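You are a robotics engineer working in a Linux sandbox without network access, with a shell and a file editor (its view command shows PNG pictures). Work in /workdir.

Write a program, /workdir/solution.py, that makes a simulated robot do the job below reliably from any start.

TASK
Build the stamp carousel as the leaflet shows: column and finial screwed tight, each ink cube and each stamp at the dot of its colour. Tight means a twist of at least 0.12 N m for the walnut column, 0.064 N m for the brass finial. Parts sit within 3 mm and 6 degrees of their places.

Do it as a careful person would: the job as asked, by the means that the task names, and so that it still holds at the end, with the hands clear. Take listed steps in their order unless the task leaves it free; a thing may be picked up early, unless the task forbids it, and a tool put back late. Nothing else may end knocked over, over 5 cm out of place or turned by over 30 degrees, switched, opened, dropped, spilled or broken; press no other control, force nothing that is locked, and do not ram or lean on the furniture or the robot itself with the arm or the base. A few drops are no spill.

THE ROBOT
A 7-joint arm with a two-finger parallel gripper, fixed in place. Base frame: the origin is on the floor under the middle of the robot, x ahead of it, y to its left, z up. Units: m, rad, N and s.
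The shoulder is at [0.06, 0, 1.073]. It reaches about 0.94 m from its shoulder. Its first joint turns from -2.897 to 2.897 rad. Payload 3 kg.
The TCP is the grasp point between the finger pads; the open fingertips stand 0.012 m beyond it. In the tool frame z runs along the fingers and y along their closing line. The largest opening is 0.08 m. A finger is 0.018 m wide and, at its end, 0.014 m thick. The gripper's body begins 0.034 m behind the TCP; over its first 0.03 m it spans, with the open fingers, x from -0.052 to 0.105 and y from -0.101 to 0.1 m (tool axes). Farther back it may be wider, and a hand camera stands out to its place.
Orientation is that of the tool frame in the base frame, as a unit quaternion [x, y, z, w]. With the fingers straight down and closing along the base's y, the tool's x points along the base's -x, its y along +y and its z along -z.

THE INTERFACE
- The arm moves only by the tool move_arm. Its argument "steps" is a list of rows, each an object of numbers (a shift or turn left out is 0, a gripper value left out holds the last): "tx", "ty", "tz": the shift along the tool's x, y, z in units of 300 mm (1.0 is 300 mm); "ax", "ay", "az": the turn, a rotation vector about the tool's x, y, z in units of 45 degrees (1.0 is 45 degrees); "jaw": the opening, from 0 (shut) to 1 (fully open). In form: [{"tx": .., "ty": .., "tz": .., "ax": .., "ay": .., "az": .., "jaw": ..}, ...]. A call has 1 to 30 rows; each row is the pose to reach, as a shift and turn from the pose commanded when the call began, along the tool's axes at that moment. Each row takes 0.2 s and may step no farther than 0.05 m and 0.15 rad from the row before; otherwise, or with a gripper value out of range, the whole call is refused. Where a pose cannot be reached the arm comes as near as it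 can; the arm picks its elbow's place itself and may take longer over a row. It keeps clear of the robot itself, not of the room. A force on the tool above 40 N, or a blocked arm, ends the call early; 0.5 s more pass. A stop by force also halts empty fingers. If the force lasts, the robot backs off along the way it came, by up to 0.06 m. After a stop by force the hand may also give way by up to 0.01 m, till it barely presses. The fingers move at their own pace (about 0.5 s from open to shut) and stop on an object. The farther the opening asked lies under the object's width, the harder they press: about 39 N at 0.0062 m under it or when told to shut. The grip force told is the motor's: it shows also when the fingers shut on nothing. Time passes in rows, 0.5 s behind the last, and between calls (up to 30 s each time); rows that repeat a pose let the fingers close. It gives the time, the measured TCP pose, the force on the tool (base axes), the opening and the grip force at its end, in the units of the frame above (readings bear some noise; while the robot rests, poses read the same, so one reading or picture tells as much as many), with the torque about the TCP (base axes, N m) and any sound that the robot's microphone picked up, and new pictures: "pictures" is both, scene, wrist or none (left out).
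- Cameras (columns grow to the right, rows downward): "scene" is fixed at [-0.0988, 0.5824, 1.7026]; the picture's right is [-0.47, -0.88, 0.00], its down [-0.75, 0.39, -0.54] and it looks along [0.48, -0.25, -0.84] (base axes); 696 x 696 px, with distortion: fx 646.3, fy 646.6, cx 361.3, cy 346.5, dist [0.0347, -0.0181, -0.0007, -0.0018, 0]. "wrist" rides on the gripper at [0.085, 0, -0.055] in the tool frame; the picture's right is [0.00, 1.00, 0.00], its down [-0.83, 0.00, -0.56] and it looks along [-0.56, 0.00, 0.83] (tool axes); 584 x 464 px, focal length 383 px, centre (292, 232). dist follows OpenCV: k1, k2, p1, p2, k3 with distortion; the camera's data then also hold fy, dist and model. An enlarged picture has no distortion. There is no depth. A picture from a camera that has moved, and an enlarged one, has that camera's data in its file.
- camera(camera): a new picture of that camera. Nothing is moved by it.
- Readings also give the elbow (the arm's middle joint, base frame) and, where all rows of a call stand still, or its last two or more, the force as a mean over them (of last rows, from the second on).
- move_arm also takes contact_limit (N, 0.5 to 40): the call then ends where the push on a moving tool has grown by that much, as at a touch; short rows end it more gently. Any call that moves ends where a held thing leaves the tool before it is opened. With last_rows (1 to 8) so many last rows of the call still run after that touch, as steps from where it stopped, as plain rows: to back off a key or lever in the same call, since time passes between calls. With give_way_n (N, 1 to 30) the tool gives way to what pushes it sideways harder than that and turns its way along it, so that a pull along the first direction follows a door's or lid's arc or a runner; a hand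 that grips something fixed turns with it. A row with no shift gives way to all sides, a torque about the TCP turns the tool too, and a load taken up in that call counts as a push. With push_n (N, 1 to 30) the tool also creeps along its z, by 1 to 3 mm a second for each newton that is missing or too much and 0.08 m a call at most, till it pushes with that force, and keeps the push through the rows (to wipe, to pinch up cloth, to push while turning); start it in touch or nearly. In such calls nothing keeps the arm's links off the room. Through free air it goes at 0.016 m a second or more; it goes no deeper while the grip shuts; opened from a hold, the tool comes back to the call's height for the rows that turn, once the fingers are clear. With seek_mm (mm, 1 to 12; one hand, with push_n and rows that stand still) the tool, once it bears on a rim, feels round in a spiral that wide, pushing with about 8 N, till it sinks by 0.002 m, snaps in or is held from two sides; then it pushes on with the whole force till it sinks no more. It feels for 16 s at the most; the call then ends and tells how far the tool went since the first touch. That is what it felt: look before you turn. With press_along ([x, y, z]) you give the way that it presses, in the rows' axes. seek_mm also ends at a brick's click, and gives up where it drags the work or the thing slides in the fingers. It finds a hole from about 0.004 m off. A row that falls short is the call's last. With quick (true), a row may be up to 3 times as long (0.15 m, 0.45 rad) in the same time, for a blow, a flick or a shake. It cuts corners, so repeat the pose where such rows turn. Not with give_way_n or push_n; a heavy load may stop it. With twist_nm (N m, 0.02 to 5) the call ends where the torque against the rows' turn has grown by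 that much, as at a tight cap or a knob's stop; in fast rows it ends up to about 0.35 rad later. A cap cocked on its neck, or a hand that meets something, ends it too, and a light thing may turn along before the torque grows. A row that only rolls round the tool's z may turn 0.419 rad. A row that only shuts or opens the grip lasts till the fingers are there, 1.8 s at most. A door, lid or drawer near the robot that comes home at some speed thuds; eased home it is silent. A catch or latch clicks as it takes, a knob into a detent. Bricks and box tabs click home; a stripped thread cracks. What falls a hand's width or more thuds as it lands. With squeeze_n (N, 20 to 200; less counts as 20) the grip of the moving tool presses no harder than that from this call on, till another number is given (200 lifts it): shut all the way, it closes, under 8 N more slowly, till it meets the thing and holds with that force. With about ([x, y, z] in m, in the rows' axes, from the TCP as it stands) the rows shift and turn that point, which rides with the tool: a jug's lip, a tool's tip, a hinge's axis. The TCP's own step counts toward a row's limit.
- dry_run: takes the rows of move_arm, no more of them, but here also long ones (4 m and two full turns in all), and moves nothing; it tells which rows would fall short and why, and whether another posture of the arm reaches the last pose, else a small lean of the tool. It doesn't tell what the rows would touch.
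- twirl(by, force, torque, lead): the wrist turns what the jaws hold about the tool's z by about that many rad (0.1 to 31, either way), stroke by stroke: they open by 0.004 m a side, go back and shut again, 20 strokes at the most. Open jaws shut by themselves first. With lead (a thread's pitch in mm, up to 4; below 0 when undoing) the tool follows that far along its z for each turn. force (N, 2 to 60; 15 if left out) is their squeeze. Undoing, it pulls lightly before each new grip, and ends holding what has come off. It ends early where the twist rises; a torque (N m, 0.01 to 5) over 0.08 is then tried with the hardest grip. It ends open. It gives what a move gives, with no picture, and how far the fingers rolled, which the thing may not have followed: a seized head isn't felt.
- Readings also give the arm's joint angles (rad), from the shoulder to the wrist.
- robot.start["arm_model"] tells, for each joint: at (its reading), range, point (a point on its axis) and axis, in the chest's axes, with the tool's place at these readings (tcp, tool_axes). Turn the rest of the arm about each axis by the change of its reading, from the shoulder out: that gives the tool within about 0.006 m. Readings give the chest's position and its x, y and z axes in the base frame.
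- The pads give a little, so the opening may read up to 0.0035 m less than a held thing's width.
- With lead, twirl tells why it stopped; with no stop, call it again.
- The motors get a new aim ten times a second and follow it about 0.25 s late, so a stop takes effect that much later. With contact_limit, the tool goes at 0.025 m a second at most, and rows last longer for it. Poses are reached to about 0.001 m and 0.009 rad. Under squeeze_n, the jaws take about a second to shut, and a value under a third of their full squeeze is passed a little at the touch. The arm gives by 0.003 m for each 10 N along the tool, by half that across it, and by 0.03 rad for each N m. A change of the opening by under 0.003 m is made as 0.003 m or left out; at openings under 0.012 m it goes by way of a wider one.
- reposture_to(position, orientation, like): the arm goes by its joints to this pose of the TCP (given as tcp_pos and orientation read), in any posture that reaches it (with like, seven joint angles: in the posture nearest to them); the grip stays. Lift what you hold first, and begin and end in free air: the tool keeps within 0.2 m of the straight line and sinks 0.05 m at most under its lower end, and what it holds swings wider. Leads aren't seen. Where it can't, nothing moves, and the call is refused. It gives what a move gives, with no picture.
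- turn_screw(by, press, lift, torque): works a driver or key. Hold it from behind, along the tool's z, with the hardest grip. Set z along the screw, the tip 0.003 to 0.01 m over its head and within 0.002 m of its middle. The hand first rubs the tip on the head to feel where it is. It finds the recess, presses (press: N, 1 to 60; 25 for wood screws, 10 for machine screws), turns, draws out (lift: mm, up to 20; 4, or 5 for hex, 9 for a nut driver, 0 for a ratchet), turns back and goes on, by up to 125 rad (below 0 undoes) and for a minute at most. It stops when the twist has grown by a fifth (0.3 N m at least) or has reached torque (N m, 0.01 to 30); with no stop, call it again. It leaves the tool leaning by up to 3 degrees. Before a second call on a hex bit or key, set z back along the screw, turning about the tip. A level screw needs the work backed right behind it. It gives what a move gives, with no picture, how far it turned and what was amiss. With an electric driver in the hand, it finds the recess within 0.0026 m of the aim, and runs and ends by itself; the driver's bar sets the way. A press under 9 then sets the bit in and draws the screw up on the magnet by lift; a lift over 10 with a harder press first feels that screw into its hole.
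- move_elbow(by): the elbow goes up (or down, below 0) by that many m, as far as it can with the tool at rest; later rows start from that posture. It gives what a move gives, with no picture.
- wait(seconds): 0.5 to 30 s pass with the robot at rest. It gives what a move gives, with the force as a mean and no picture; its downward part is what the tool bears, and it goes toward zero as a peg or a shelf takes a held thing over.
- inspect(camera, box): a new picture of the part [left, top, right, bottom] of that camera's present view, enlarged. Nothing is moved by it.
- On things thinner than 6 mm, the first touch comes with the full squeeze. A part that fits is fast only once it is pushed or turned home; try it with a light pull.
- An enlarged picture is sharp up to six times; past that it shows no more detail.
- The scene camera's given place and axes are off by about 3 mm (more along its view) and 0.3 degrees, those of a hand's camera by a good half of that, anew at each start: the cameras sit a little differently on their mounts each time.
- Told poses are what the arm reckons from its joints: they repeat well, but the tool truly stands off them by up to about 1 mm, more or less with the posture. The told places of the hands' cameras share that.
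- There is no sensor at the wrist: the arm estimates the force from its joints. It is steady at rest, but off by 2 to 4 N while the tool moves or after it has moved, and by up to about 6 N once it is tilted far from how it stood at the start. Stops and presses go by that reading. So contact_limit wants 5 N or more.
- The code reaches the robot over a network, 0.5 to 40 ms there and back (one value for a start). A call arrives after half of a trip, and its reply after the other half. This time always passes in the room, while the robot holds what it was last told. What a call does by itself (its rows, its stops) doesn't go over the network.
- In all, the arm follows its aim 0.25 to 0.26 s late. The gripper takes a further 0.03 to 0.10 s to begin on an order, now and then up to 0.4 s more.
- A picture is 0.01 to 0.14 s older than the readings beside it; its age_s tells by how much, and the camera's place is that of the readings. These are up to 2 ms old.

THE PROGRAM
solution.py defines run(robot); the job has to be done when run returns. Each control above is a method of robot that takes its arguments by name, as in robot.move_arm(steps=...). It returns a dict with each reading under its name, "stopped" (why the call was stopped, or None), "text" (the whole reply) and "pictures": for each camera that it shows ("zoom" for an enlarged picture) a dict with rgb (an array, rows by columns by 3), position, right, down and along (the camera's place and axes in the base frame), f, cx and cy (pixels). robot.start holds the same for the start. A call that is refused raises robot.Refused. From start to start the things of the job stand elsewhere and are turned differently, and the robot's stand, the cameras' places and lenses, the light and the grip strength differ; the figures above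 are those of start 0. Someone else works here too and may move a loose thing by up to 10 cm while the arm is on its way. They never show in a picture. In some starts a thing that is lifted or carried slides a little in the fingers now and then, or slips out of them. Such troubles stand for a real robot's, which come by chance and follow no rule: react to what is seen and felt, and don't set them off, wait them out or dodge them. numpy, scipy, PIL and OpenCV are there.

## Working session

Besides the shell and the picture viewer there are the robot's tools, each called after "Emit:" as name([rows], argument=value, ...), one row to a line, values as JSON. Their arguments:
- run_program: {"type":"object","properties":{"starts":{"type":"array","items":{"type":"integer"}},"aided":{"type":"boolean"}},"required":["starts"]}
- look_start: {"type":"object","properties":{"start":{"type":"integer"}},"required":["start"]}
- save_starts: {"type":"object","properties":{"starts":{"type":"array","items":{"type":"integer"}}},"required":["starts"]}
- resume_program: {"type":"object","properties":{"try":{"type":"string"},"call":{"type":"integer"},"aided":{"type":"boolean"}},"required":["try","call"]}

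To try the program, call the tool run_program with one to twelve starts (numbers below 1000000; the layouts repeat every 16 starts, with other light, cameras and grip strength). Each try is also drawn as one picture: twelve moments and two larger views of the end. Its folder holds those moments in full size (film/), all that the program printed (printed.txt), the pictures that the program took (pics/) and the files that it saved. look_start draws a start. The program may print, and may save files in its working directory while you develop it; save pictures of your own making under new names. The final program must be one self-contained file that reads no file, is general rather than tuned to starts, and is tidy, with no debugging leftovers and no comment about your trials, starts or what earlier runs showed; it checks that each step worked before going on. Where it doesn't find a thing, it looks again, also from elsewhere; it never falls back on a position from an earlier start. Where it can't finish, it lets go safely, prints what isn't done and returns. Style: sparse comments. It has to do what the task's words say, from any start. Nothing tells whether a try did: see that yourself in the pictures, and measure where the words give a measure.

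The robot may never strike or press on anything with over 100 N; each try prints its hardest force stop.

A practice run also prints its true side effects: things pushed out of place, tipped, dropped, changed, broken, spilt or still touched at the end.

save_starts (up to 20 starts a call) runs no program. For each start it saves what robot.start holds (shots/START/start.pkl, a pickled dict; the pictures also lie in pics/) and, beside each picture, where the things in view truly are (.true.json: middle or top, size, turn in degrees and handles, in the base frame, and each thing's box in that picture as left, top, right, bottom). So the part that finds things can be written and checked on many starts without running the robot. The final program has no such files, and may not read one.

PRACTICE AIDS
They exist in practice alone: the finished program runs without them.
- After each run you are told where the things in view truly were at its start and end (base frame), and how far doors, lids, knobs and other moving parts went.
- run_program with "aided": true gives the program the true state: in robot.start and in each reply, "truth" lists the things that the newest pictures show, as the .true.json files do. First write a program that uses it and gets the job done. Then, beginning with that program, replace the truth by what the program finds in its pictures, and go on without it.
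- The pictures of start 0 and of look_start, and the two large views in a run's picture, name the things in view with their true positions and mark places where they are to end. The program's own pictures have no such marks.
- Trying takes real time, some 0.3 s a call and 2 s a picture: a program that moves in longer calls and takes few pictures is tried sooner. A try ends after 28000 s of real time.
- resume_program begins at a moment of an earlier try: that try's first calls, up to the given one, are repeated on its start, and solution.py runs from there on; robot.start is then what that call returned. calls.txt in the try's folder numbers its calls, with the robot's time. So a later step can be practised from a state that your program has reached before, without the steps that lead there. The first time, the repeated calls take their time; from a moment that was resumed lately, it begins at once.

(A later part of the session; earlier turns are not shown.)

```bash
cd /workdir && cat dev/src/c_vision.py
```

```text
# ---------------------------------------------------------------- pictures

MAT_TINT = np.array([0.58, 1.0, 1.0])
ANY = (-9, 9)
COLOURS = {  # ranges of hue, saturation and brightness (against the picture's median)
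    "red": [((-12, 12), (0.45, 9), ANY)],
    "orange": [((14, 30), (0.62, 9), ANY)],
    "yellow": [((44, 60), (0.55, 9), ANY)],
    "green": [((92, 141), (0.27, 9), ANY)],
    "blue": [((202, 234), (0.38, 9), ANY)],
    "purple": [((248, 297), (0.26, 9), ANY)],
    "pink": [((322, 369), (0.19, 0.53), ANY)],
    "black": [(None, (-9, 0.19), (-9, 0.95)), ((20, 70), (-9, 0.3), (-9, 0.75)), ((20, 70), (-9, 0.5), (-9, 0.27))],
    "brass": [((32, 47), (0.58, 9), ANY), ((47, 110), (0.45, 9), (-9, 0.7))],
    "walnut": [((12, 31), (0.28, 0.6), ANY), ((10, 110), (0.1, 0.6), (-9, 0.45))],
    "teal": [((152, 200), (0.22, 0.7), ANY)],
}


def within(values, low, high, soft):
    return np.clip(np.minimum(values - low, high - values) / soft + 0.5, 0, 1)


def blur(image, sigma):
    return cv2.GaussianBlur(image, (0, 0), sigma)


def sample(image, pixels):
    flat = pixels.reshape(len(pixels), -1, 2).astype(np.float32)
    values = cv2.remap(image, flat, None, cv2.INTER_LINEAR)
    return values.reshape(pixels.shape[:-1] + image.shape[2:])


class Camera:
    """What is learnt about a camera: its white balance, and how it truly sits on its mount."""

    def __init__(self, name, size):
        self.name, self.size = name, size
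        self.gains = np.ones(3)
        self.correction = Pose(np.zeros(3))

    def balance(self, view):
        mat = (view.likeness("teal") > 0.9) & (view.brightness > 0.6)
        if mat.sum() > 2000:
            colour = np.median(view.rgb[mat], axis=0)
            self.gains = self.gains * MAT_TINT * colour[1] / colour


class View:
    def __init__(self, picture, camera, fingers=None, scale=1.0):
        self.picture, self.camera, self.fingers = picture, camera, fingers
        self.told = Pose(picture["position"], np.column_stack([picture[k] for k in ("right", "down", "along")]))
        rgb = picture["rgb"]
        if scale != 1:
            rgb = cv2.resize(rgb, None, fx=scale, fy=scale, interpolation=cv2.INTER_AREA)
        self.f = picture["f"] * scale
        self.centre = np.array([picture["cx"], picture["cy"]]) * scale - 0.5
        self.rgb = blur((rgb * camera.gains).astype(np.float32), 0.8)
        self.hue, self.saturation, value = cv2.split(cv2.cvtColor(self.rgb / 255, cv2.COLOR_RGB2HSV))
        self.brightness = value / max(np.median(value), 0.1)
        self.cache = {}
        self.clear = np.ones(rgb.shape[:2], np.float32)
        if fingers:
            self.clear -= self.silhouette(*fingers, grow=1.2 * MM)

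    @property
    def pose(self):
        return self.told @ self.camera.correction

    def project(self, points):
        local = self.pose.local(points)
        return local[..., :2] / np.maximum(local[..., 2:], 0.01) * self.f + self.centre

    def on_plane(self, pixels, z):
        pose, flat = self.pose, (pixels - self.centre) / self.f
        rays = np.concatenate([flat, np.ones_like(flat[..., :1])], axis=-1) @ pose.R.T
        return pose.p + rays * (z - pose.p[2]) / np.minimum(rays[..., 2:], -0.05)

    def pixel_size(self, point):
        return norm(point - self.told.p) / self.f

    def shows(self, points):
        return sample(self.clear, self.project(points)) > 0.9

    def reduced(self, point, pixel_size=1.1 * MM):
        scale = 1 / max(1, round(pixel_size / self.pixel_size(point)))
        if scale not in self.cache:
            self.cache[scale] = self if scale == 1 else View(self.picture, self.camera, self.fingers, scale)
        return self.cache[scale]

    def silhouette(self, pieces, pose, grow=0.0):
        mask = np.zeros(self.hue.shape, np.uint8)
        for piece in pieces:
            points = pose.place(piece)
            if self.pose.local(points)[:, 2].min() > 0.01:
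                hull = cv2.convexHull(np.round(self.project(points) * 8).astype(np.int32))
                cv2.fillConvexPoly(mask, hull, 1, shift=3)
                if grow:
                    width = int(2 * grow / self.pixel_size(points.mean(0))) + 1
                    cv2.polylines(mask, [hull], True, 1, width, shift=3)
        return mask

    def likeness(self, colour):
        if colour not in self.cache:
            self.cache[colour] = 0
            for hues, saturations, brightness in COLOURS[colour]:
                match = within(self.saturation, *saturations, 0.1) * within(self.brightness, *brightness, 0.15)
                if hues:
                    half = (hues[1] - hues[0]) / 2
                    match *= within(wrap(self.hue - hues[0] - half, 360), -half, half, 5)
                self.cache[colour] = np.maximum(self.cache[colour], match * self.clear).astype(np.float32)
        return self.cache[colour]

    def edge_strength(self, pixels, normals):
        """Contrast across the normals; changes of colour count more than those a shadow could make."""
        if "edges" not in self.cache:
            tint = unit(blur(self.rgb, 3))
            light = norm(blur(self.rgb, 6), axis=2, keepdims=True) + 40
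            slopes = [cv2.Sobel(self.rgb, cv2.CV_32F, k, 1 - k) / 8 / light for k in (1, 0)]
            gx, gy = [4 * g - 3 * (g * tint).sum(2, keepdims=True) * tint for g in slopes]
            self.cache["edges"] = np.dstack([(a * b).sum(2) * self.clear for a, b in ((gx, gx), (gx, gy), (gy, gy))])
        xx, xy, yy = np.moveaxis(sample(self.cache["edges"], pixels), -1, 0)
        x, y = normals[:, :1], normals[:, 1:]
        across = xx * x * x + 2 * xy * x * y + yy * y * y
        return np.sqrt(np.maximum(across - 2 * (xx + yy - across), 0))


# ---------------------------------------------------------------- matching shapes to pictures

CLEAR_EDGE = 0.06


def hidden_by(others, points, eye):
    hidden = np.zeros(len(points), bool)
    if len(points):
        middle = points.mean(0)
        sight, spread = unit(middle - eye), norm(points - middle, axis=1).max()
        for other in others:
            if norm(np.cross(other.middle - eye, sight)) < other.shape.radius + spread:
                hidden |= other.shape.hides(other.pose.local(points), other.pose.local(eye))
    return hidden


def outline(view, shape, pose, others):
    """Visible points of the shape's edges, with the directions across them in space and in the picture."""
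    eye = pose.local(view.pose.p)
    spacing = max(shape.radius / 22, 2.5 * view.pixel_size(pose.p))
    rims = []
    for piece in shape.pieces:
        hull = cv2.convexHull(view.project(pose.place(piece)).astype(np.float32), returnPoints=False)
        rims.append(along_line(closed(piece[hull[:, 0]]), spacing))
    points, tangents = (np.vstack(x) for x in zip(*rims))
    across = unit(np.cross(tangents, points - eye))
    free = ~shape.hides(points + 0.7 * MM * across + 3 * MM * unit(points - eye), eye, 0)
    creases, tangents = shape.creases
    seen = ~shape.hides(creases, eye)
    points = pose.place(np.vstack([points[free], creases[seen]]))
    across = np.vstack([across[free], unit(np.cross(tangents, creases - eye))[seen]]) @ pose.R.T
    keep = view.shows(points) & ~hidden_by(others, points, view.pose.p)
    points, across = points[keep], across[keep]
    return points, across, unit(view.project(points + MM * across) - view.project(points))


def nearest_edges(view, points, across, normals, reach):
    """For each point, how far across it the likeliest edge lies, and how clear that is."""
    pixel = view.pixel_size(points.mean(0))
    reach = max(reach, 2 * pixel)
    steps = np.linspace(-reach, reach, 2 * int(reach / pixel / 0.7) + 1)
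    strength = view.edge_strength(view.project(points[:, None] + steps[:, None] * across[:, None]), normals)
    before, peak, after = strength[:, :-2], strength[:, 1:-1], strength[:, 2:]
    clarity = np.where((peak > before) & (peak >= after), peak ** 2 / (peak ** 2 + CLEAR_EDGE ** 2), 0)
    best = np.arange(len(points)), (clarity * np.sqrt(peak) * np.exp(-1.5 * (steps[1:-1] / reach) ** 2)).argmax(1)
    fraction = (after - before)[best] / (2 * (2 * peak - before - after)[best].clip(1e-9))
    return steps[1:-1][best[1]] + fraction.clip(-1, 1) * (steps[1] - steps[0]), clarity[best]


def fit(shape, pose, views, others, slack, frame=None, reaches=(4, 3, 2, 1.2, 0.7), mount_slack=None):
    """Draws the shape onto its edges in the views. Slack tells how freely it may shift and turn in the frame."""
    frame = frame or Pose(pose.p)
    start = frame.inverse() @ pose
    firmness = np.diag(1 / np.r_[slack, mount_slack if mount_slack is not None else []] ** 2)
    total = np.zeros(len(firmness))
    for reach in np.array(reaches) * MM:
        rows, found = [], []
        for view in views:
            points, across, normals = outline(view, shape, pose, others)
            if len(points) < 8:
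                continue
            row = [across @ frame.R, np.cross(points - frame.place(total[:3]), across) @ frame.R]
            if mount_slack is not None:
                row += [-across @ view.pose.R, -np.cross(points - view.pose.p, across) @ view.pose.R]
            rows.append(np.hstack(row))
            noise = np.full(len(points), 0.12 * MM + 0.4 * view.pixel_size(pose.p))
            found.append(np.c_[np.column_stack(nearest_edges(view, points, across, normals, reach)), noise])
        if not rows:
            break
        J, (offset, clarity, noise) = np.vstack(rows), np.vstack(found).T
        step = np.zeros(len(total))
        for width in (0.7, 0.5, 0.35, 0.25, 0.25, 0.25):
            miss = (offset - J @ step) / np.maximum(width * reach, noise)
            weighted = J.T * clarity / (1 + miss ** 2) ** 2 / (3 * noise) ** 2
            step = np.linalg.solve(weighted @ J + firmness, weighted @ offset - firmness @ total)
        total += step
        pose = frame @ Pose(total[:3], turn(total[3:6])) @ start
        if mount_slack is not None:
            camera = views[0].camera
            camera.correction = camera.correction @ Pose(step[6:9], turn(step[9:]))
    return pose


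def edge_match(shape, pose, view, others):
    """The share of the shape's edges that the view bears out, and how many points tell so."""
    points, across, normals = outline(view, shape, pose, others)
    if len(points) < 8:
        return 0.0, 0
    offset, clarity = nearest_edges(view, points, across, normals, 1.2 * MM)
    tolerance = 0.4 * MM + 0.6 * view.pixel_size(pose.p)
    return np.mean(clarity * np.exp(-0.5 * (offset / tolerance) ** 2)), len(points)


def spread_pixels(mask, count=50):
    pixels = cv2.findNonZero(mask)
    return np.zeros((0, 2)) if pixels is None else pixels[np.linspace(0, len(pixels) - 1, count).astype(int), 0]


def colour_match(part, pose, view, others, moved):
    """How well the colours agree with the part's, for each of some moves across the picture."""
    if part.dots:
        places = pose.place(np.array(list(part.dots.values())))
        seen = view.shows(places) & ~hidden_by(others, places, view.pose.p)
        if not seen.any():
            return np.full(len(moved), 0.2)
        patches = [(colour, view.project(place + ring(6, 0, n=12) * MM), 1 / seen.sum())
                   for colour, place in itertools.compress(zip(part.dots, places), seen)]
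    else:
        inside = view.silhouette(part.coloured, pose)
        around = view.silhouette(part.coloured, pose, 5 * MM) - inside
        patches = [(part.colour, spread_pixels(inside), 1), (part.colour, spread_pixels(around), -0.7)]
    return sum((weight * sample(view.likeness(colour), pixels[:, None] + moved).mean(0)
                for colour, pixels, weight in patches if len(pixels)), np.zeros(len(moved)))


def rough_match(part, pose, views, others, shifts):
    """How well edges and colour agree with the part at each shift of the pose."""
    middle = pose.place(part.shape.middle)
    scores, weight = np.zeros(len(shifts)), 0.3
    for view in views:
        view = view.reduced(middle)
        points, _, normals = outline(view, part.shape, pose, others)
        if len(points) < 8:
            continue
        share = view.shows(pose.place(part.shape.corners)).mean()
        moved = view.project(middle + shifts) - view.project(middle)
        some = slice(None, None, len(points) // 70 + 1)
        strength = view.edge_strength(view.project(points[some])[:, None] + moved, normals[some])
        edges = np.mean(strength / (strength + CLEAR_EDGE), axis=0)
        scores += share * (edges + colour_match(part, pose, view, others, moved))
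        weight += share
    return scores / weight


def shift_grid(span, step, heights=(0,)):
    line = np.arange(-round(span / step), round(span / step) + 1) * step
    return np.array(list(itertools.product(line, line, heights)))


def colour_spots(view, colour, z, size, count):
    """Pixels at which a patch of that colour and about that size stands out."""
    sigma = size / view.pixel_size(view.on_plane(view.centre, z))
    likeness = view.likeness(colour)
    spots = blur(likeness, 0.6 * sigma) - blur(likeness, 1.8 * sigma)
    width = int(3 * sigma) | 1
    rows, columns = np.nonzero((spots == cv2.dilate(spots, np.ones((width, width)))) & (spots > 0.07))
    order = np.argsort(-spots[rows, columns])[:count]
    return np.c_[columns, rows][order].astype(float)


def poses_from_dots(view, dots, z):
    """Level poses at that height, best first, that lay a pattern of coloured dots onto the view."""
    spots = {colour: view.on_plane(colour_spots(view, colour, z, 8 * MM, 7), z + place[2]) @ [1, 1j, 0]
             for colour, place in dots.items()}
    pattern = {colour: place @ [1, 1j, 0] for colour, place in dots.items()}
    ranked = []
    for a, b in itertools.combinations(dots, 2):
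        for p, q in itertools.product(spots[a], spots[b]):
            twist = (q - p) / (pattern[b] - pattern[a])
            if abs(abs(twist) - 1) > 0.06:
                continue
            centre = p - twist * pattern[a]
            misses = [abs(spots[c] - centre - twist * pattern[c]).min(initial=1) for c in dots]
            votes = np.exp(-0.5 * (np.array(misses) / (4 * MM)) ** 2).sum()
            if votes > 2.3:
                ranked.append((votes, Pose([centre.real, centre.imag, z], turn(Z * np.angle(twist)))))
    return [pose for _, pose in sorted(ranked, key=lambda entry: -entry[0])]
```

```bash
cd /workdir && cat dev/src/d_bench.py
```

```text
# ---------------------------------------------------------------- the parts and the bench

FOOT_DOTS = {colour: np.array([x, y, 12.6]) * MM for colour, (x, y) in zip(("blue", "black", "red", "green"), RECESSES)}
WHEEL_DOTS = {colour: 34 * MM * level(-k * np.pi / 3) + 5.2 * MM * Z
              for k, colour in enumerate(("green", "yellow", "orange", "pink", "purple", "blue"))}
CUBE_ORDER = ("black", "blue", "green", "red")
STAMP_ORDER = ("yellow", "orange", "pink", "purple", "blue", "green")
UPRIGHT, ON_SIDE, UPSIDE_DOWN = range(3)
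SIDE_TILT = {"cube": np.pi / 2, "finial": np.pi / 2, "column": np.pi / 2, "stamp": 1.66}
LANDMARKS = {"cube": (16,), "finial": (13,), "column": (5, 35, 65, 95), "stamp": (10, 55)}
FREE = np.array([30 * MM, 30 * MM, 5 * MM, 0.2, 0.2, 0.5])
LEVEL = np.array([30 * MM, 30 * MM, 3 * MM, 1e-4, 1e-4, 0.5])
ROCKING = np.array([30 * MM, 30 * MM, 1e-6, 0.005, 0.005, 0.5])
VIEW_DOUBT = 2.5 * MM


def rest_of(pose):
    return UPRIGHT if pose.tilt < 0.8 else ON_SIDE if pose.tilt < 2.4 else UPSIDE_DOWN


def merit(found):
    return found[0] + 0.6 * found[1]


def is_wrong_way_round(pose, views):
    """The finial's ends look alike, but for the hole in the lower one."""
    evidence = 0
    for view, (height, sign) in itertools.product(views, ((0, -1), (21, 1))):
        facing = sign * pose.axis @ unit(view.pose.p - pose.p)
        hole, face = pose.place(lathe((1, height), (2.2, height)) * MM), pose.place(ring(6, height) * MM)
        if facing > 0.25 and view.shows(face).all():
            hole, face = (sample(view.rgb, view.project(points)) for points in (hole, face))
            brass = np.median(face, axis=0)
            contrast = (norm(hole - brass, axis=1).mean() - np.median(norm(face - brass, axis=1))) / (norm(brass) + 1)
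            evidence += sign * facing * np.clip(contrast - 0.1, -0.1, 0.2)
    return evidence > 0


class Part:
    def __init__(self, kind, colour=None, cubes=()):
        self.kind, self.colour, self.cubes = kind, colour, cubes
        self.name = f"{colour} {kind}" if colour else kind
        self.shape = SHAPES[kind]
        self.coloured = self.shape.pieces[:{"cube": 1, "column": 3}.get(kind)]
        self.pose = None
        self.placed = False

    @property
    def dots(self):
        """The coloured dots on it; a cube that covers a dot stands in for it."""
        if self.kind == "wheel":
            return WHEEL_DOTS
        return {cube.colour: FOOT_DOTS[cube.colour] + Z * CUBE_HEIGHT * cube.placed for cube in self.cubes}

    @property
    def middle(self):
        return self.pose.place(self.shape.middle)

    def resting(self, rest, yaw, spot):
        """Its pose when it rests in that way with its middle over the spot."""
        R = turn(Z * yaw) @ turn(Y * (0, SIDE_TILT.get(self.kind), np.pi)[rest])
        p = spot - R @ self.shape.middle
        return Pose([p[0], p[1], spot[2] - (self.shape.corners @ R[2]).min()], R)

    def yaws(self, rest):
        if rest == ON_SIDE:
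            return np.arange(20) * np.pi / 10
        return np.arange(6) * np.pi / 12 if self.kind == "cube" else [0.0]


class Bench:
    """Where the board and the parts are believed to be."""

    def __init__(self, shoulder):
        self.shoulder = shoulder
        self.board = None
        self.cubes = [Part("cube", colour) for colour in CUBE_ORDER]
        self.stamps = [Part("stamp", colour) for colour in STAMP_ORDER]
        self.foot, self.wheel = Part("foot", cubes=self.cubes), Part("wheel")
        self.peg, self.leaflet = Part("peg"), Part("leaflet")
        self.column, self.finial = Part("column", "walnut"), Part("finial", "brass")
        self.parts = [self.foot, self.wheel, *self.stamps, self.column, self.finial, *self.cubes[::-1]]

    def others(self, *excepted):
        return [part for part in self.parts + [self.peg, self.leaflet] if part.pose and part not in excepted]

    def fitted(self):
        return [part for part in self.parts if part.placed]

    def loose(self):
        return [part for part in self.parts[1:] if part.pose and not part.placed]

    @property
    def top_base(self):
        return self.wheel if self.wheel.placed else self.foot

    def home(self, part):
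        """Where the part belongs."""
        foot, wheel = self.foot.pose, self.wheel.pose
        if part.kind == "cube":
            return foot @ Pose(FOOT_DOTS[part.colour] * [1, 1, 0] + Z * RECESS_FLOOR)
        if part.kind == "stamp":
            out = heading(WHEEL_DOTS[part.colour])
            return wheel @ Pose(level(out) * STAMP_RADIUS + Z * (WHEEL_DISC - KNOB_UNDERSIDE), turn(Z * out))
        if part.kind == "wheel":
            return foot @ Pose(Z * (FOOT_TOP + COLUMN_SHOULDER), turn(Z * np.pi / 2))
        if part.kind == "finial":
            return wheel @ Pose(Z * (FINIAL_SEAT - COLUMN_SHOULDER))
        return foot @ Pose(Z * FOOT_TOP)

    def is_covered(self, part):
        """Whether it is the foot, and the wheel is over it."""
        return part is self.foot and self.wheel.pose and norm((self.wheel.pose.p - part.pose.p)[:2]) < 0.08

    def is_base(self, part):
        """Whether it is the foot or the wheel, and known to stand level at its proper height."""
        return part.placed and bool(part.dots)

    def hangs(self, part):
        """Whether it is a stamp whose neck is in a notch of the mounted wheel."""
        if part.kind != "stamp" or not self.wheel.placed:
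            return False
        x, y, z = self.wheel.pose.local(part.pose.p)
        return np.hypot(x, y) < 0.085 and -0.05 < z < -0.02

    def map_board(self, views, z=None):
        """Lays a rectangle round the teal mat; without a height, the mat's width tells it."""
        plane = views[0].pose.p[2] - 1 if z is None else z
        points = []
        for view in views:
            mat = cv2.morphologyEx((view.likeness("teal") > 0.5).astype(np.uint8), cv2.MORPH_OPEN, np.ones((5, 5)))
            outlines = cv2.findContours(mat, cv2.RETR_EXTERNAL, cv2.CHAIN_APPROX_SIMPLE)[0]
            large = [line[:, 0] for line in outlines if cv2.contourArea(line) > 0.012 * mat.size]
            points += [view.on_plane(line.astype(float), plane)[:, :2] for line in large]
        if not points:
            raise Trouble("the board is not in view")
        centre, sides, angle = cv2.minAreaRect(np.vstack(points).astype(np.float32))
        centre = np.r_[centre, plane]
        if z is None:
            centre += (views[0].pose.p - centre) * (1 - 2 * MAT_HALF_WIDTH / min(sides))
        yaw = np.radians(angle) + (np.pi / 2 if sides[1] > sides[0] else 0)
        if level(yaw + np.pi / 2) @ (centre - self.shoulder) < 0:
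            yaw += np.pi
        self.board = Pose(centre, turn(Z * yaw))
        self.map_leaflet(views)

    def map_leaflet(self, views):
        """The leaflet leans behind the board; along its lower edge, wood gives way to pale paper."""
        edge = block(np.linspace(-0.21, 0.21, 43), (-7 * MM, 4 * MM), [0])
        places = self.board.place(block(np.arange(-0.14, 0.15, 0.01), np.arange(0.2, 0.34, 0.002), [-BOARD_THICKNESS]))
        best = -np.inf
        for yaw in self.board.yaw + np.radians(np.arange(-15, 16)):
            points, scores = places[:, None] + edge @ turn(Z * yaw).T, 0
            for view in views:
                paleness = sample(0.5 - view.saturation.clip(0, 0.45), view.project(points))
                seen = view.shows(points)
                scores += ((paleness[:, 1::2] - paleness[:, ::2]) * seen[:, 1::2] * seen[:, ::2]).sum(1)
            if scores.max() > best:
                best, self.leaflet.pose = scores.max(), Pose(places[scores.argmax()], turn(Z * yaw))

    def inset(self, points):
        """How far inside the board's edge the points lie."""
        return (BOARD_HALF - abs(self.board.local(points)[..., :2])).min(-1)

    def ground(self, point):
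        z = self.board.p[2] - BOARD_THICKNESS * (self.inset(point) < 0)
        if self.foot.pose and abs(self.foot.pose.local(point)[:2]).max() < 0.072:
            z = self.foot.pose.p[2] + FOOT_TOP
        return np.array([point[0], point[1], z])

    def is_plausible(self, part, pose):
        if self.inset(pose.place(part.shape.middle)) < -0.2:
            return False
        core = pose.place(part.shape.middle + 0.5 * (part.shape.corners - part.shape.middle))
        return self.is_base(part) or all(np.mean(other.shape.gap(other.pose.local(core)) < 0) < 0.3
                                         for other in self.others(part, self.peg))

    def settle(self, part, pose, views):
        """Fits the part to the views; it is taken to be level unless they speak against that."""
        others = self.others(part, self.peg)
        if self.is_base(part):
            return fit(part.shape, pose, views, others, ROCKING)
        pose = fit(part.shape, pose, views, others, FREE, Pose(pose.place(part.shape.middle)))
        if part is self.finial and is_wrong_way_round(pose, views):
            pose = pose.turned(pose.R[:, 1] * np.pi, pose.place(10.2 * MM * Z))
            pose = fit(part.shape, pose, views, others, FREE, Pose(pose.place(part.shape.middle)))
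        up = Z * np.sign(pose.axis[2])
        lean = angle_between(pose.axis, up)
        if lean > 0.4:
            return pose
        levelled = pose.turned(swing(pose.axis, up), pose.place(part.shape.middle))
        levelled = fit(part.shape, levelled, views, others, LEVEL, reaches=(2, 1.2, 0.7))
        gain = self.edge_share(part, pose, views) - self.edge_share(part, levelled, views)
        return pose if lean > 0.06 and gain > 0.05 else levelled

    def edge_share(self, part, pose, views):
        others = self.others(part, self.peg)
        shares, counts = np.array([edge_match(part.shape, pose, view, others) for view in views]).T
        return shares @ counts / (counts.sum() + 10)

    def quality(self, part, pose, views):
        """How well the views bear out the part's edges and its colour there."""
        others = self.others(part, self.peg)
        colour = max(colour_match(part, pose, view, others, np.zeros((1, 2)))[0] for view in views)
        return self.edge_share(part, pose, views), colour

    def best_of(self, part, guesses, views, shifts, keep=3):
        others = self.others(part, self.peg)
        ranked = []
        for pose in guesses:
            scores = rough_match(part, pose, views, others, shifts)
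            ranked.append((scores.max(), pose + shifts[scores.argmax()]))
        best = (0, 0, None)
        for _, pose in sorted(ranked, key=lambda entry: -entry[0])[:keep]:
            pose = self.settle(part, pose, views)
            edges, colour = self.quality(part, pose, views)
            in_view = part.dots or any(view.shows(pose.place(part.shape.middle[None]))[0] for view in views)
            if in_view and self.is_plausible(part, pose):
                best = max(best, (edges, colour, pose), key=merit)
        return best

    def guesses(self, part, views, rest):
        if part.dots:
            heights = [part.pose.p[2]] if part.placed else [self.board.p[2]]
            if not part.placed and self.column.placed:
                heights.append(self.column.pose.p[2] + COLUMN_SHOULDER)
            return [pose for view, z in itertools.product(views, heights) if rest == UPRIGHT
                    for pose in poses_from_dots(view, part.dots, z)[:2]]
        poses = []
        if self.wheel.placed and rest == UPRIGHT and part.kind in ("stamp", "finial"):
            poses += [self.home(other) for other in self.parts if other.kind == part.kind]
        for view in views:
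            spots = [pixel for pixel in colour_spots(view, part.colour, self.board.p[2], 12 * MM, 20)
                     if self.is_unexplained(part, view, pixel)][:8 if rest == UPRIGHT else 4]
            for pixel, yaw, height in itertools.product(spots, part.yaws(rest), LANDMARKS[part.kind]):
                pose = part.resting(rest, yaw, self.ground(view.on_plane(pixel, self.board.p[2] + 0.02)))
                mark = pose.place(Z * height * MM)
                pose = pose + (view.on_plane(pixel, mark[2]) - mark)
                pose = part.resting(rest, yaw, self.ground(pose.place(part.shape.middle)))
                if not any(norm(pose.p - p.p) < 8 * MM and norm(pose.R - p.R) < 0.01 for p in poses):
                    poses.append(pose)
        return [pose for pose in poses if self.is_plausible(part, pose)]

    def is_unexplained(self, part, view, pixel):
        point = view.on_plane(pixel, self.board.p[2])
        if self.inset(point) < -0.22:
            return False
        for other in self.others(part, self.peg):
            if other.dots:
                dots = other.pose.place(np.array(list(other.dots.values())))
                if norm(view.on_plane(pixel, dots[0, 2]) - dots, axis=1).min() < 8 * MM:
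                    return False
            elif other.shape.hides(other.pose.local(point[None]), other.pose.local(view.pose.p))[0]:
                return False
        return True

    def search(self, part, views, least=0.3):
        """Looks for the part anywhere in the views; tells whether it was found."""
        shifts = shift_grid(12 * MM, 2 * MM)
        best = (0, 0, None)
        for rest in (UPRIGHT, UPSIDE_DOWN, ON_SIDE):
            if rest != UPSIDE_DOWN or part.kind == "cube":
                best = max(best, self.best_of(part, self.guesses(part, views, rest), views, shifts), key=merit)
            if merit(best) > 0.8:
                break
        return merit(best) > 0.5 and self.accept(part, best, least)

    def remeasure(self, part, views):
        """Looks for the part close to where it is believed to be; tells whether it was found."""
        shifts = shift_grid(6 * MM, 1.5 * MM, np.array([0] if self.is_base(part) else [-6, -3, 0, 3, 6]) * MM)
        spins = np.arange(-10, 11) * 0.04 if part is self.wheel else [0]
        guesses = [part.pose.turned(part.pose.axis * spin, part.pose.p) for spin in spins]
        best = max(self.best_of(part, [part.pose], views, np.zeros((1, 3))),
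                   self.best_of(part, guesses, views, shifts), key=merit)
        if part.dots and best[1] < 0.3:
            best = max(best, self.best_of(part, self.guesses(part, views, UPRIGHT), views, shifts), key=merit)
        elif not part.dots and (best[0] < 0.62 or best[2].tilt > 0.01):
            leans = [part.pose.turned(0.27 * level(k * np.pi / 3), part.middle) for k in range(6)]
            leans.append(part.pose.turned(swing(part.pose.axis, Z), part.middle))
            best = max(best, self.best_of(part, leans, views, shifts), key=merit)
        if part is self.finial and best[0] < 0.62:  # nearly a ball, so it may lie quite another way
            ways = [part.resting(rest, yaw, self.ground(part.middle))
                    for rest in (UPRIGHT, ON_SIDE) for yaw in part.yaws(rest)]
            best = max(best, self.best_of(part, ways, views, shifts, keep=8), key=merit)
        doubt = 0 if self.finial.placed and len(views) > 1 else VIEW_DOUBT
        return self.accept(part, best, 0.42, 0.48 if part.dots else 0.55, doubt)

    def accept(self, part, found, least, least_without_colour=1, doubt=VIEW_DOUBT):
        edges, colour, pose = found
        if edges < (least if colour > 0.15 else least_without_colour):
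            return False
        if self.is_base(part):
            self.move_base(part, pose, doubt)
        else:
            part.pose = pose
        return True

    def move_base(self, base, pose, doubt):
        """A shift within the doubt is ignored. What is fitted goes along, but only the stamps turn with the wheel."""
        old = base.pose
        new = Pose(pose.p if norm(pose.p - old.p) > doubt else old.p, turn(Z * pose.yaw))
        for part in self.fitted():
            if base is self.foot or part is base or part.kind == "stamp":
                part.pose = new @ old.inverse() @ part.pose
            else:
                part.pose = part.pose + (new.p - old.p)
```

```bash
cd /workdir && cat dev/src/e_plan.py
```

```text
# ---------------------------------------------------------------- planning

GRIPS = {  # heights along a part's axis at which it may be gripped, with its width there; the first serves to fit it
    "cube": ((14, 32), (9, 32)), "finial": ((8, 26), (14, 26)), "wheel": ((13, 30),),
    "stamp": ((53, 24), (7, 32), (30, 10)), "column": ((104, 12), (75, 22), (45, 22))}
LENGTHS = {"finial": 21, "stamp": 64}  # of the parts that can also be gripped by their ends
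SETTLES_FROM = {"cube": 0.2, "finial": 0.2, "wheel": 0.03, "stamp": 0.06, "column": 0.05}
GRIP_DEPTH, JAW_ROOM, HOVER, FOREARM_RADIUS = 7 * MM, 13 * MM, 60 * MM, 78 * MM
STANCES = np.array([tool_down(0) @ turn(Y * pitch) for pitch in np.radians(np.arange(-60, 61))])


def distances(boxes, points):
    return norm(np.maximum(boxes[:, :1] - points, points - boxes[:, -1:]).clip(0), axis=2)


class Grasp:
    def __init__(self, part, height, width, around, lean, depth, aside):
        self.style = (height, *lean, depth, aside)
        self.width = width * MM
        self.opening = self.width + JAW_ROOM
        R = turn(Z * around) @ turn(lean) @ tool_down(0)
        self.hand = Pose(Z * height * MM + R @ [aside, 0, -depth], R)
        self.tool = part.pose @ self.hand
        self.hover = self.tool + -HOVER * self.tool.axis
        self.lean = angle_between(self.tool.axis, -Z)


class Planner:
    def __init__(self, bench, arm):
        self.bench, self.arm = bench, arm
        self.barred = []  # tool poses to which the arm found no way

    def is_free(self, tool, opening, margin, close=(), load=None):
        """Whether the hand, and its load (a part and its pose in the hand), keep clear of everything."""
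        bench = self.bench
        boxes = hand_boxes(opening)
        corners = tool.place(boxes.reshape(-1, 3))
        if np.any(corners[:, 2] + BOARD_THICKNESS * (bench.inset(corners) < -3 * MM) < bench.board.p[2] + 2 * MM):
            return False
        skin = None
        if load:
            skin = (tool @ load[1]).place(load[0].shape.skin)
        for part in bench.others(load and load[0]):
            if norm(part.middle - tool.p) > part.shape.radius + 0.2:
                continue
            room = 1 * MM if part in close else margin
            near = boxes[distances(boxes, tool.local(part.middle))[:, 0] < part.shape.radius + room]
            if len(near) and distances(near, tool.local(part.pose.place(part.shape.skin))).min() < room:
                return False
            points = corners if skin is None or part in close else np.vstack([corners, skin])
            points = points[norm(points - part.middle, axis=1) < part.shape.radius + room]
            if len(points) and part.shape.gap(part.pose.local(points)).min() < 0.7 * room:
                return False
        return True

    def is_forearm_free(self, q, load=None):
        balls = self.arm.chain.forearm(q)
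        if balls[:, 2].min() < self.bench.board.p[2] + FOREARM_RADIUS:
            return False
        for part in self.bench.others(load and load[0]):
            near = balls[norm(balls - part.middle, axis=1) < part.shape.radius + FOREARM_RADIUS]
            if len(near) and norm(part.pose.local(near)[:, None] - part.shape.skin, axis=2).min() < FOREARM_RADIUS:
                return False
        return True

    def is_handy(self, tool, load=None):
        if any(tool.is_near(pose, 15 * MM, 0.35) for pose in self.barred):
            return False
        q = self.arm.chain.solve(tool)
        return q is not None and self.is_forearm_free(q, load)

    def can_stand(self, tool, opening, margin=10 * MM, load=None):
        return self.is_free(tool, opening, margin, (), load) and self.is_handy(tool, load)

    def can_work(self, tool, retreat, opening, margin, close=(), load=None):
        """Whether the tool can get to a pose along a straight line, and back."""
        close = (self.bench.foot, self.bench.wheel, *close)
        return (all(self.is_free(tool + retreat * t, opening, margin, close, load) for t in (0, 0.25, 0.5, 1))
                and all(self.is_handy(tool + retreat * t, load) for t in (0, 1)))

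    def can_follow(self, poses, load, twist):
        """Whether the joints stay within range from where they are, with the elbow twisted by no more than that."""
        chain, q = self.arm.chain, self.arm.joints
        low, high = np.minimum(chain.low, q - 0.02), np.maximum(chain.high, q + 0.02)
        was_free = False
        for pose in poses:
            q = chain.reach(q, pose)
            if q is None or np.any((q < low) | (q > high)):
                return False
            if self.is_forearm_free(q, load):
                was_free = True
            elif was_free:
                return False
        return was_free and abs(q[2]) < twist and abs(q[4]) < 1.8 and self.arm.would_reach(poses)

    def awkwardness(self, tool):
        """How far the wrist is rolled from the middle of its range."""
        return abs(wrap(lean_and_yaw(tool.R)[1] - self.arm.chain.bearing(tool.p) - HANDY_YAW))

    def route(self, goal, load, twist, onward=None):
        """Up, across and down, no higher than need be; None if that cannot be done from the present posture."""
        start, chain = self.arm.pose, self.arm.chain
        joints = chain.solve(goal)
        roll = 0 if joints is None else joints[6] - self.arm.joints[6] - 0.5 * (self.arm.joints[4] - joints[4])
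        hint = wrap(chain.bearing(goal.p) - chain.bearing(start.p)) - roll
        shift, tries = 0.03 if load else 0.04, 0
        usual = np.clip(start.p[2], goal.p[2], goal.p[2] + 0.08)
        for z in dict.fromkeys([usual, (usual + goal.p[2]) / 2, goal.p[2], *usual + np.r_[0:0.1:0.015, 0.12:0.3:0.04]]):
            a, b = (pose + Z * max(z - pose.p[2], 0) for pose in (start, goal))
            across = glide(a, b, hint, 0.02, 0.2)[:-1]
            if all(self.is_free(pose, self.arm.opening, 14 * MM, (), load) for pose in across):
                legs = [glide(start, a, shift=shift), glide(a, b, hint, shift), glide(b, goal, shift=shift)]
                if self.can_follow(sum(legs, []) + glide(goal, onward or goal), load, twist):
                    return list(itertools.compress(legs, (z - start.p[2] > 2 * MM, True, z - goal.p[2] > 2 * MM)))
                tries += 1
                if tries > 6:
                    break
        return None

    def grasps(self, part, straight):
        """Ways to grip the part as it lies, the plainest first."""
        up = part.pose.R[2]
        if part.kind == "cube":
            arounds = np.arange(4) * np.pi / 2
        else:
            first = up if abs(up[2]) < 0.999 else self.bench.board.R[:, 0] @ part.pose.R
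            arounds = heading(first) + np.arange(24) * np.pi / 12
        pitches = [0] if straight else np.radians(np.arange(-176, 184, 4))
        grips = [(rank, height, width, Y * pitch) for rank, (height, width) in enumerate(GRIPS[part.kind])
                 for pitch in pitches if not (straight and rank)]
        if part.kind in LENGTHS and not straight:
            grips += [(3, LENGTHS[part.kind] / 2, LENGTHS[part.kind], X * side * np.pi / 2) for side in (1, -1)]
        offsets = [(GRIP_DEPTH, 0)] + ([(GRIP_DEPTH, 3 * MM), (GRIP_DEPTH, -3 * MM)] if straight else [(9 * MM, 0)])
        ranked = []
        for rank, height, width, lean in grips:
            R = turn(lean)
            for around in arounds:
                _, roll, steepness = up @ turn(Z * around) @ R
                for depth, aside in offsets if abs(roll) < 0.5 and steepness > 0.55 else ():
                    grasp = Grasp(part, height, width, around, lean, depth, aside)
                    cost = grasp.lean + 2 * abs(roll) + 0.3 * rank + 100 * depth + 200 * abs(aside)
                    ranked.append((cost + 0.1 * self.awkwardness(grasp.tool), grasp))
        return [grasp for _, grasp in sorted(ranked, key=lambda entry: entry[0])]

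    def can_take(self, part, grasp, margin):
        return self.can_work(grasp.tool, grasp.hover.p - grasp.tool.p, grasp.opening, margin, [part])

    def straight_grasp(self, part, liking=None):
        if rest_of(part.pose) != UPRIGHT:
            return None
        grasps = self.grasps(part, straight=True)
        if liking:
            grasps.sort(key=lambda grasp: norm(grasp.tool.R - liking.tool.R) > 0.3)
        return next((grasp for margin in (8 * MM, 4 * MM) for grasp in grasps if self.can_take(part, grasp, margin)),
                    None)

    def free_spots(self, part):
        """Places on the mat with room all round, at a handy reach."""
        bench = self.bench
        spots = bench.board.place(block(np.arange(-0.32, 0.33, 0.02), np.arange(-0.08, 0.09, 0.02), [0]))
        room = np.full(len(spots), 0.1)
        for other in bench.others(part):
            skin = other.pose.place(other.shape.skin[::4])
            room = np.minimum(room, norm(spots[:, None, :2] - skin[:, :2], axis=2).min(1))
        reach = norm((spots - bench.shoulder)[:, :2], axis=1)
        cost = 0.1 * norm(spots - part.middle, axis=1) + 2 * (abs(reach - 0.56) - 0.13).clip(0) - room
        chosen = []
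        for i in np.argsort(cost):
            if room[i] > 35 * MM and all(norm(spots[i] - spot) > 35 * MM for spot in chosen):
                chosen.append(spots[i])
        return chosen[:24]

    def set_down_stance(self, part, hand, rest, opening):
        """The tool's pose over a spot at the origin that leaves the part nearest to that rest, and how near."""
        held = hand.inverse()
        aim = (0, SIDE_TILT.get(part.kind, np.inf), np.pi)[rest]
        misses = abs(np.arccos(np.clip(STANCES[:, 2] @ held.axis, -1, 1)) - aim)
        floors = (STANCES[:, 2] @ held.place(part.shape.corners).T).min(1)
        clearances = (STANCES[:, 2] @ hand_boxes(opening).reshape(-1, 3).T).min(1) - floors
        misses[clearances < 2.5 * MM] = np.inf
        best = (misses - 0.01 * STANCES[:, 0, 0]).argmin()
        if misses[best] > SETTLES_FROM[part.kind] + 0.1 * (rest == ON_SIDE):
            return None, np.inf
        x, y, _ = STANCES[best] @ held.place(part.shape.middle)
        return Pose([-x, -y, -floors[best]], STANCES[best]), misses[best]

    def can_stand_up(self, part, pose, opening):
        """Whether the hand could come slantwise at the top end of a part lying there."""
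        R = tool_down(heading(pose.axis) + np.pi) @ turn(Y * 0.87)
        tool = Pose(pose.place(Z * GRIPS[part.kind][0][0] * MM) - 0.015 * R[:, 2], R)
        return self.can_work(tool, -tool.axis * 1.3 * HOVER, opening, 20 * MM, (), (part, tool.inverse() @ pose))

    def set_downs(self, part, hand, rest, opening, spots):
        """Tool poses at which the part may be let go in that rest, the best first."""
        stance, _ = self.set_down_stance(part, hand, rest, opening)
        if stance is None:
            return
        load = (part, hand.inverse())
        for choosy, spot in itertools.product((True, False) if rest == ON_SIDE else (False,), spots):
            for tool in sorted((Pose(spot, turn(Z * k * np.pi / 6)) @ stance for k in range(12)), key=self.awkwardness):
                if (not choosy or self.can_stand_up(part, tool @ load[1], opening)) and all(
                        self.can_work(tool, way * HOVER, opening, 10 * MM, (), load) for way in (Z, -tool.axis)):
                    yield tool

    def removal(self, part):
        """A grasp, and the rest to leave the part in, that bring it nearer to standing within easy reach."""
        spots = self.free_spots(part)
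        grasps = self.grasps(part, straight=False)
        styles = {grasp.style: grasp for grasp in grasps}
        for rest in range(max(rest_of(part.pose), ON_SIDE) + 1):
            misses = {style: self.set_down_stance(part, grasp.hand, rest, grasp.opening)[1]
                      for style, grasp in styles.items()}
            usable = sorted((g for g in grasps if misses[g.style] < 1), key=lambda g: int(misses[g.style] / 0.07))
            for margin, grasp in itertools.product((8 * MM, 4 * MM), usable):
                if misses[grasp.style] < 1 and self.can_take(part, grasp, margin):
                    if any(self.set_downs(part, grasp.hand, rest, grasp.opening, spots)):
                        return grasp, rest
                    misses[grasp.style] = np.inf
        return None, None
```

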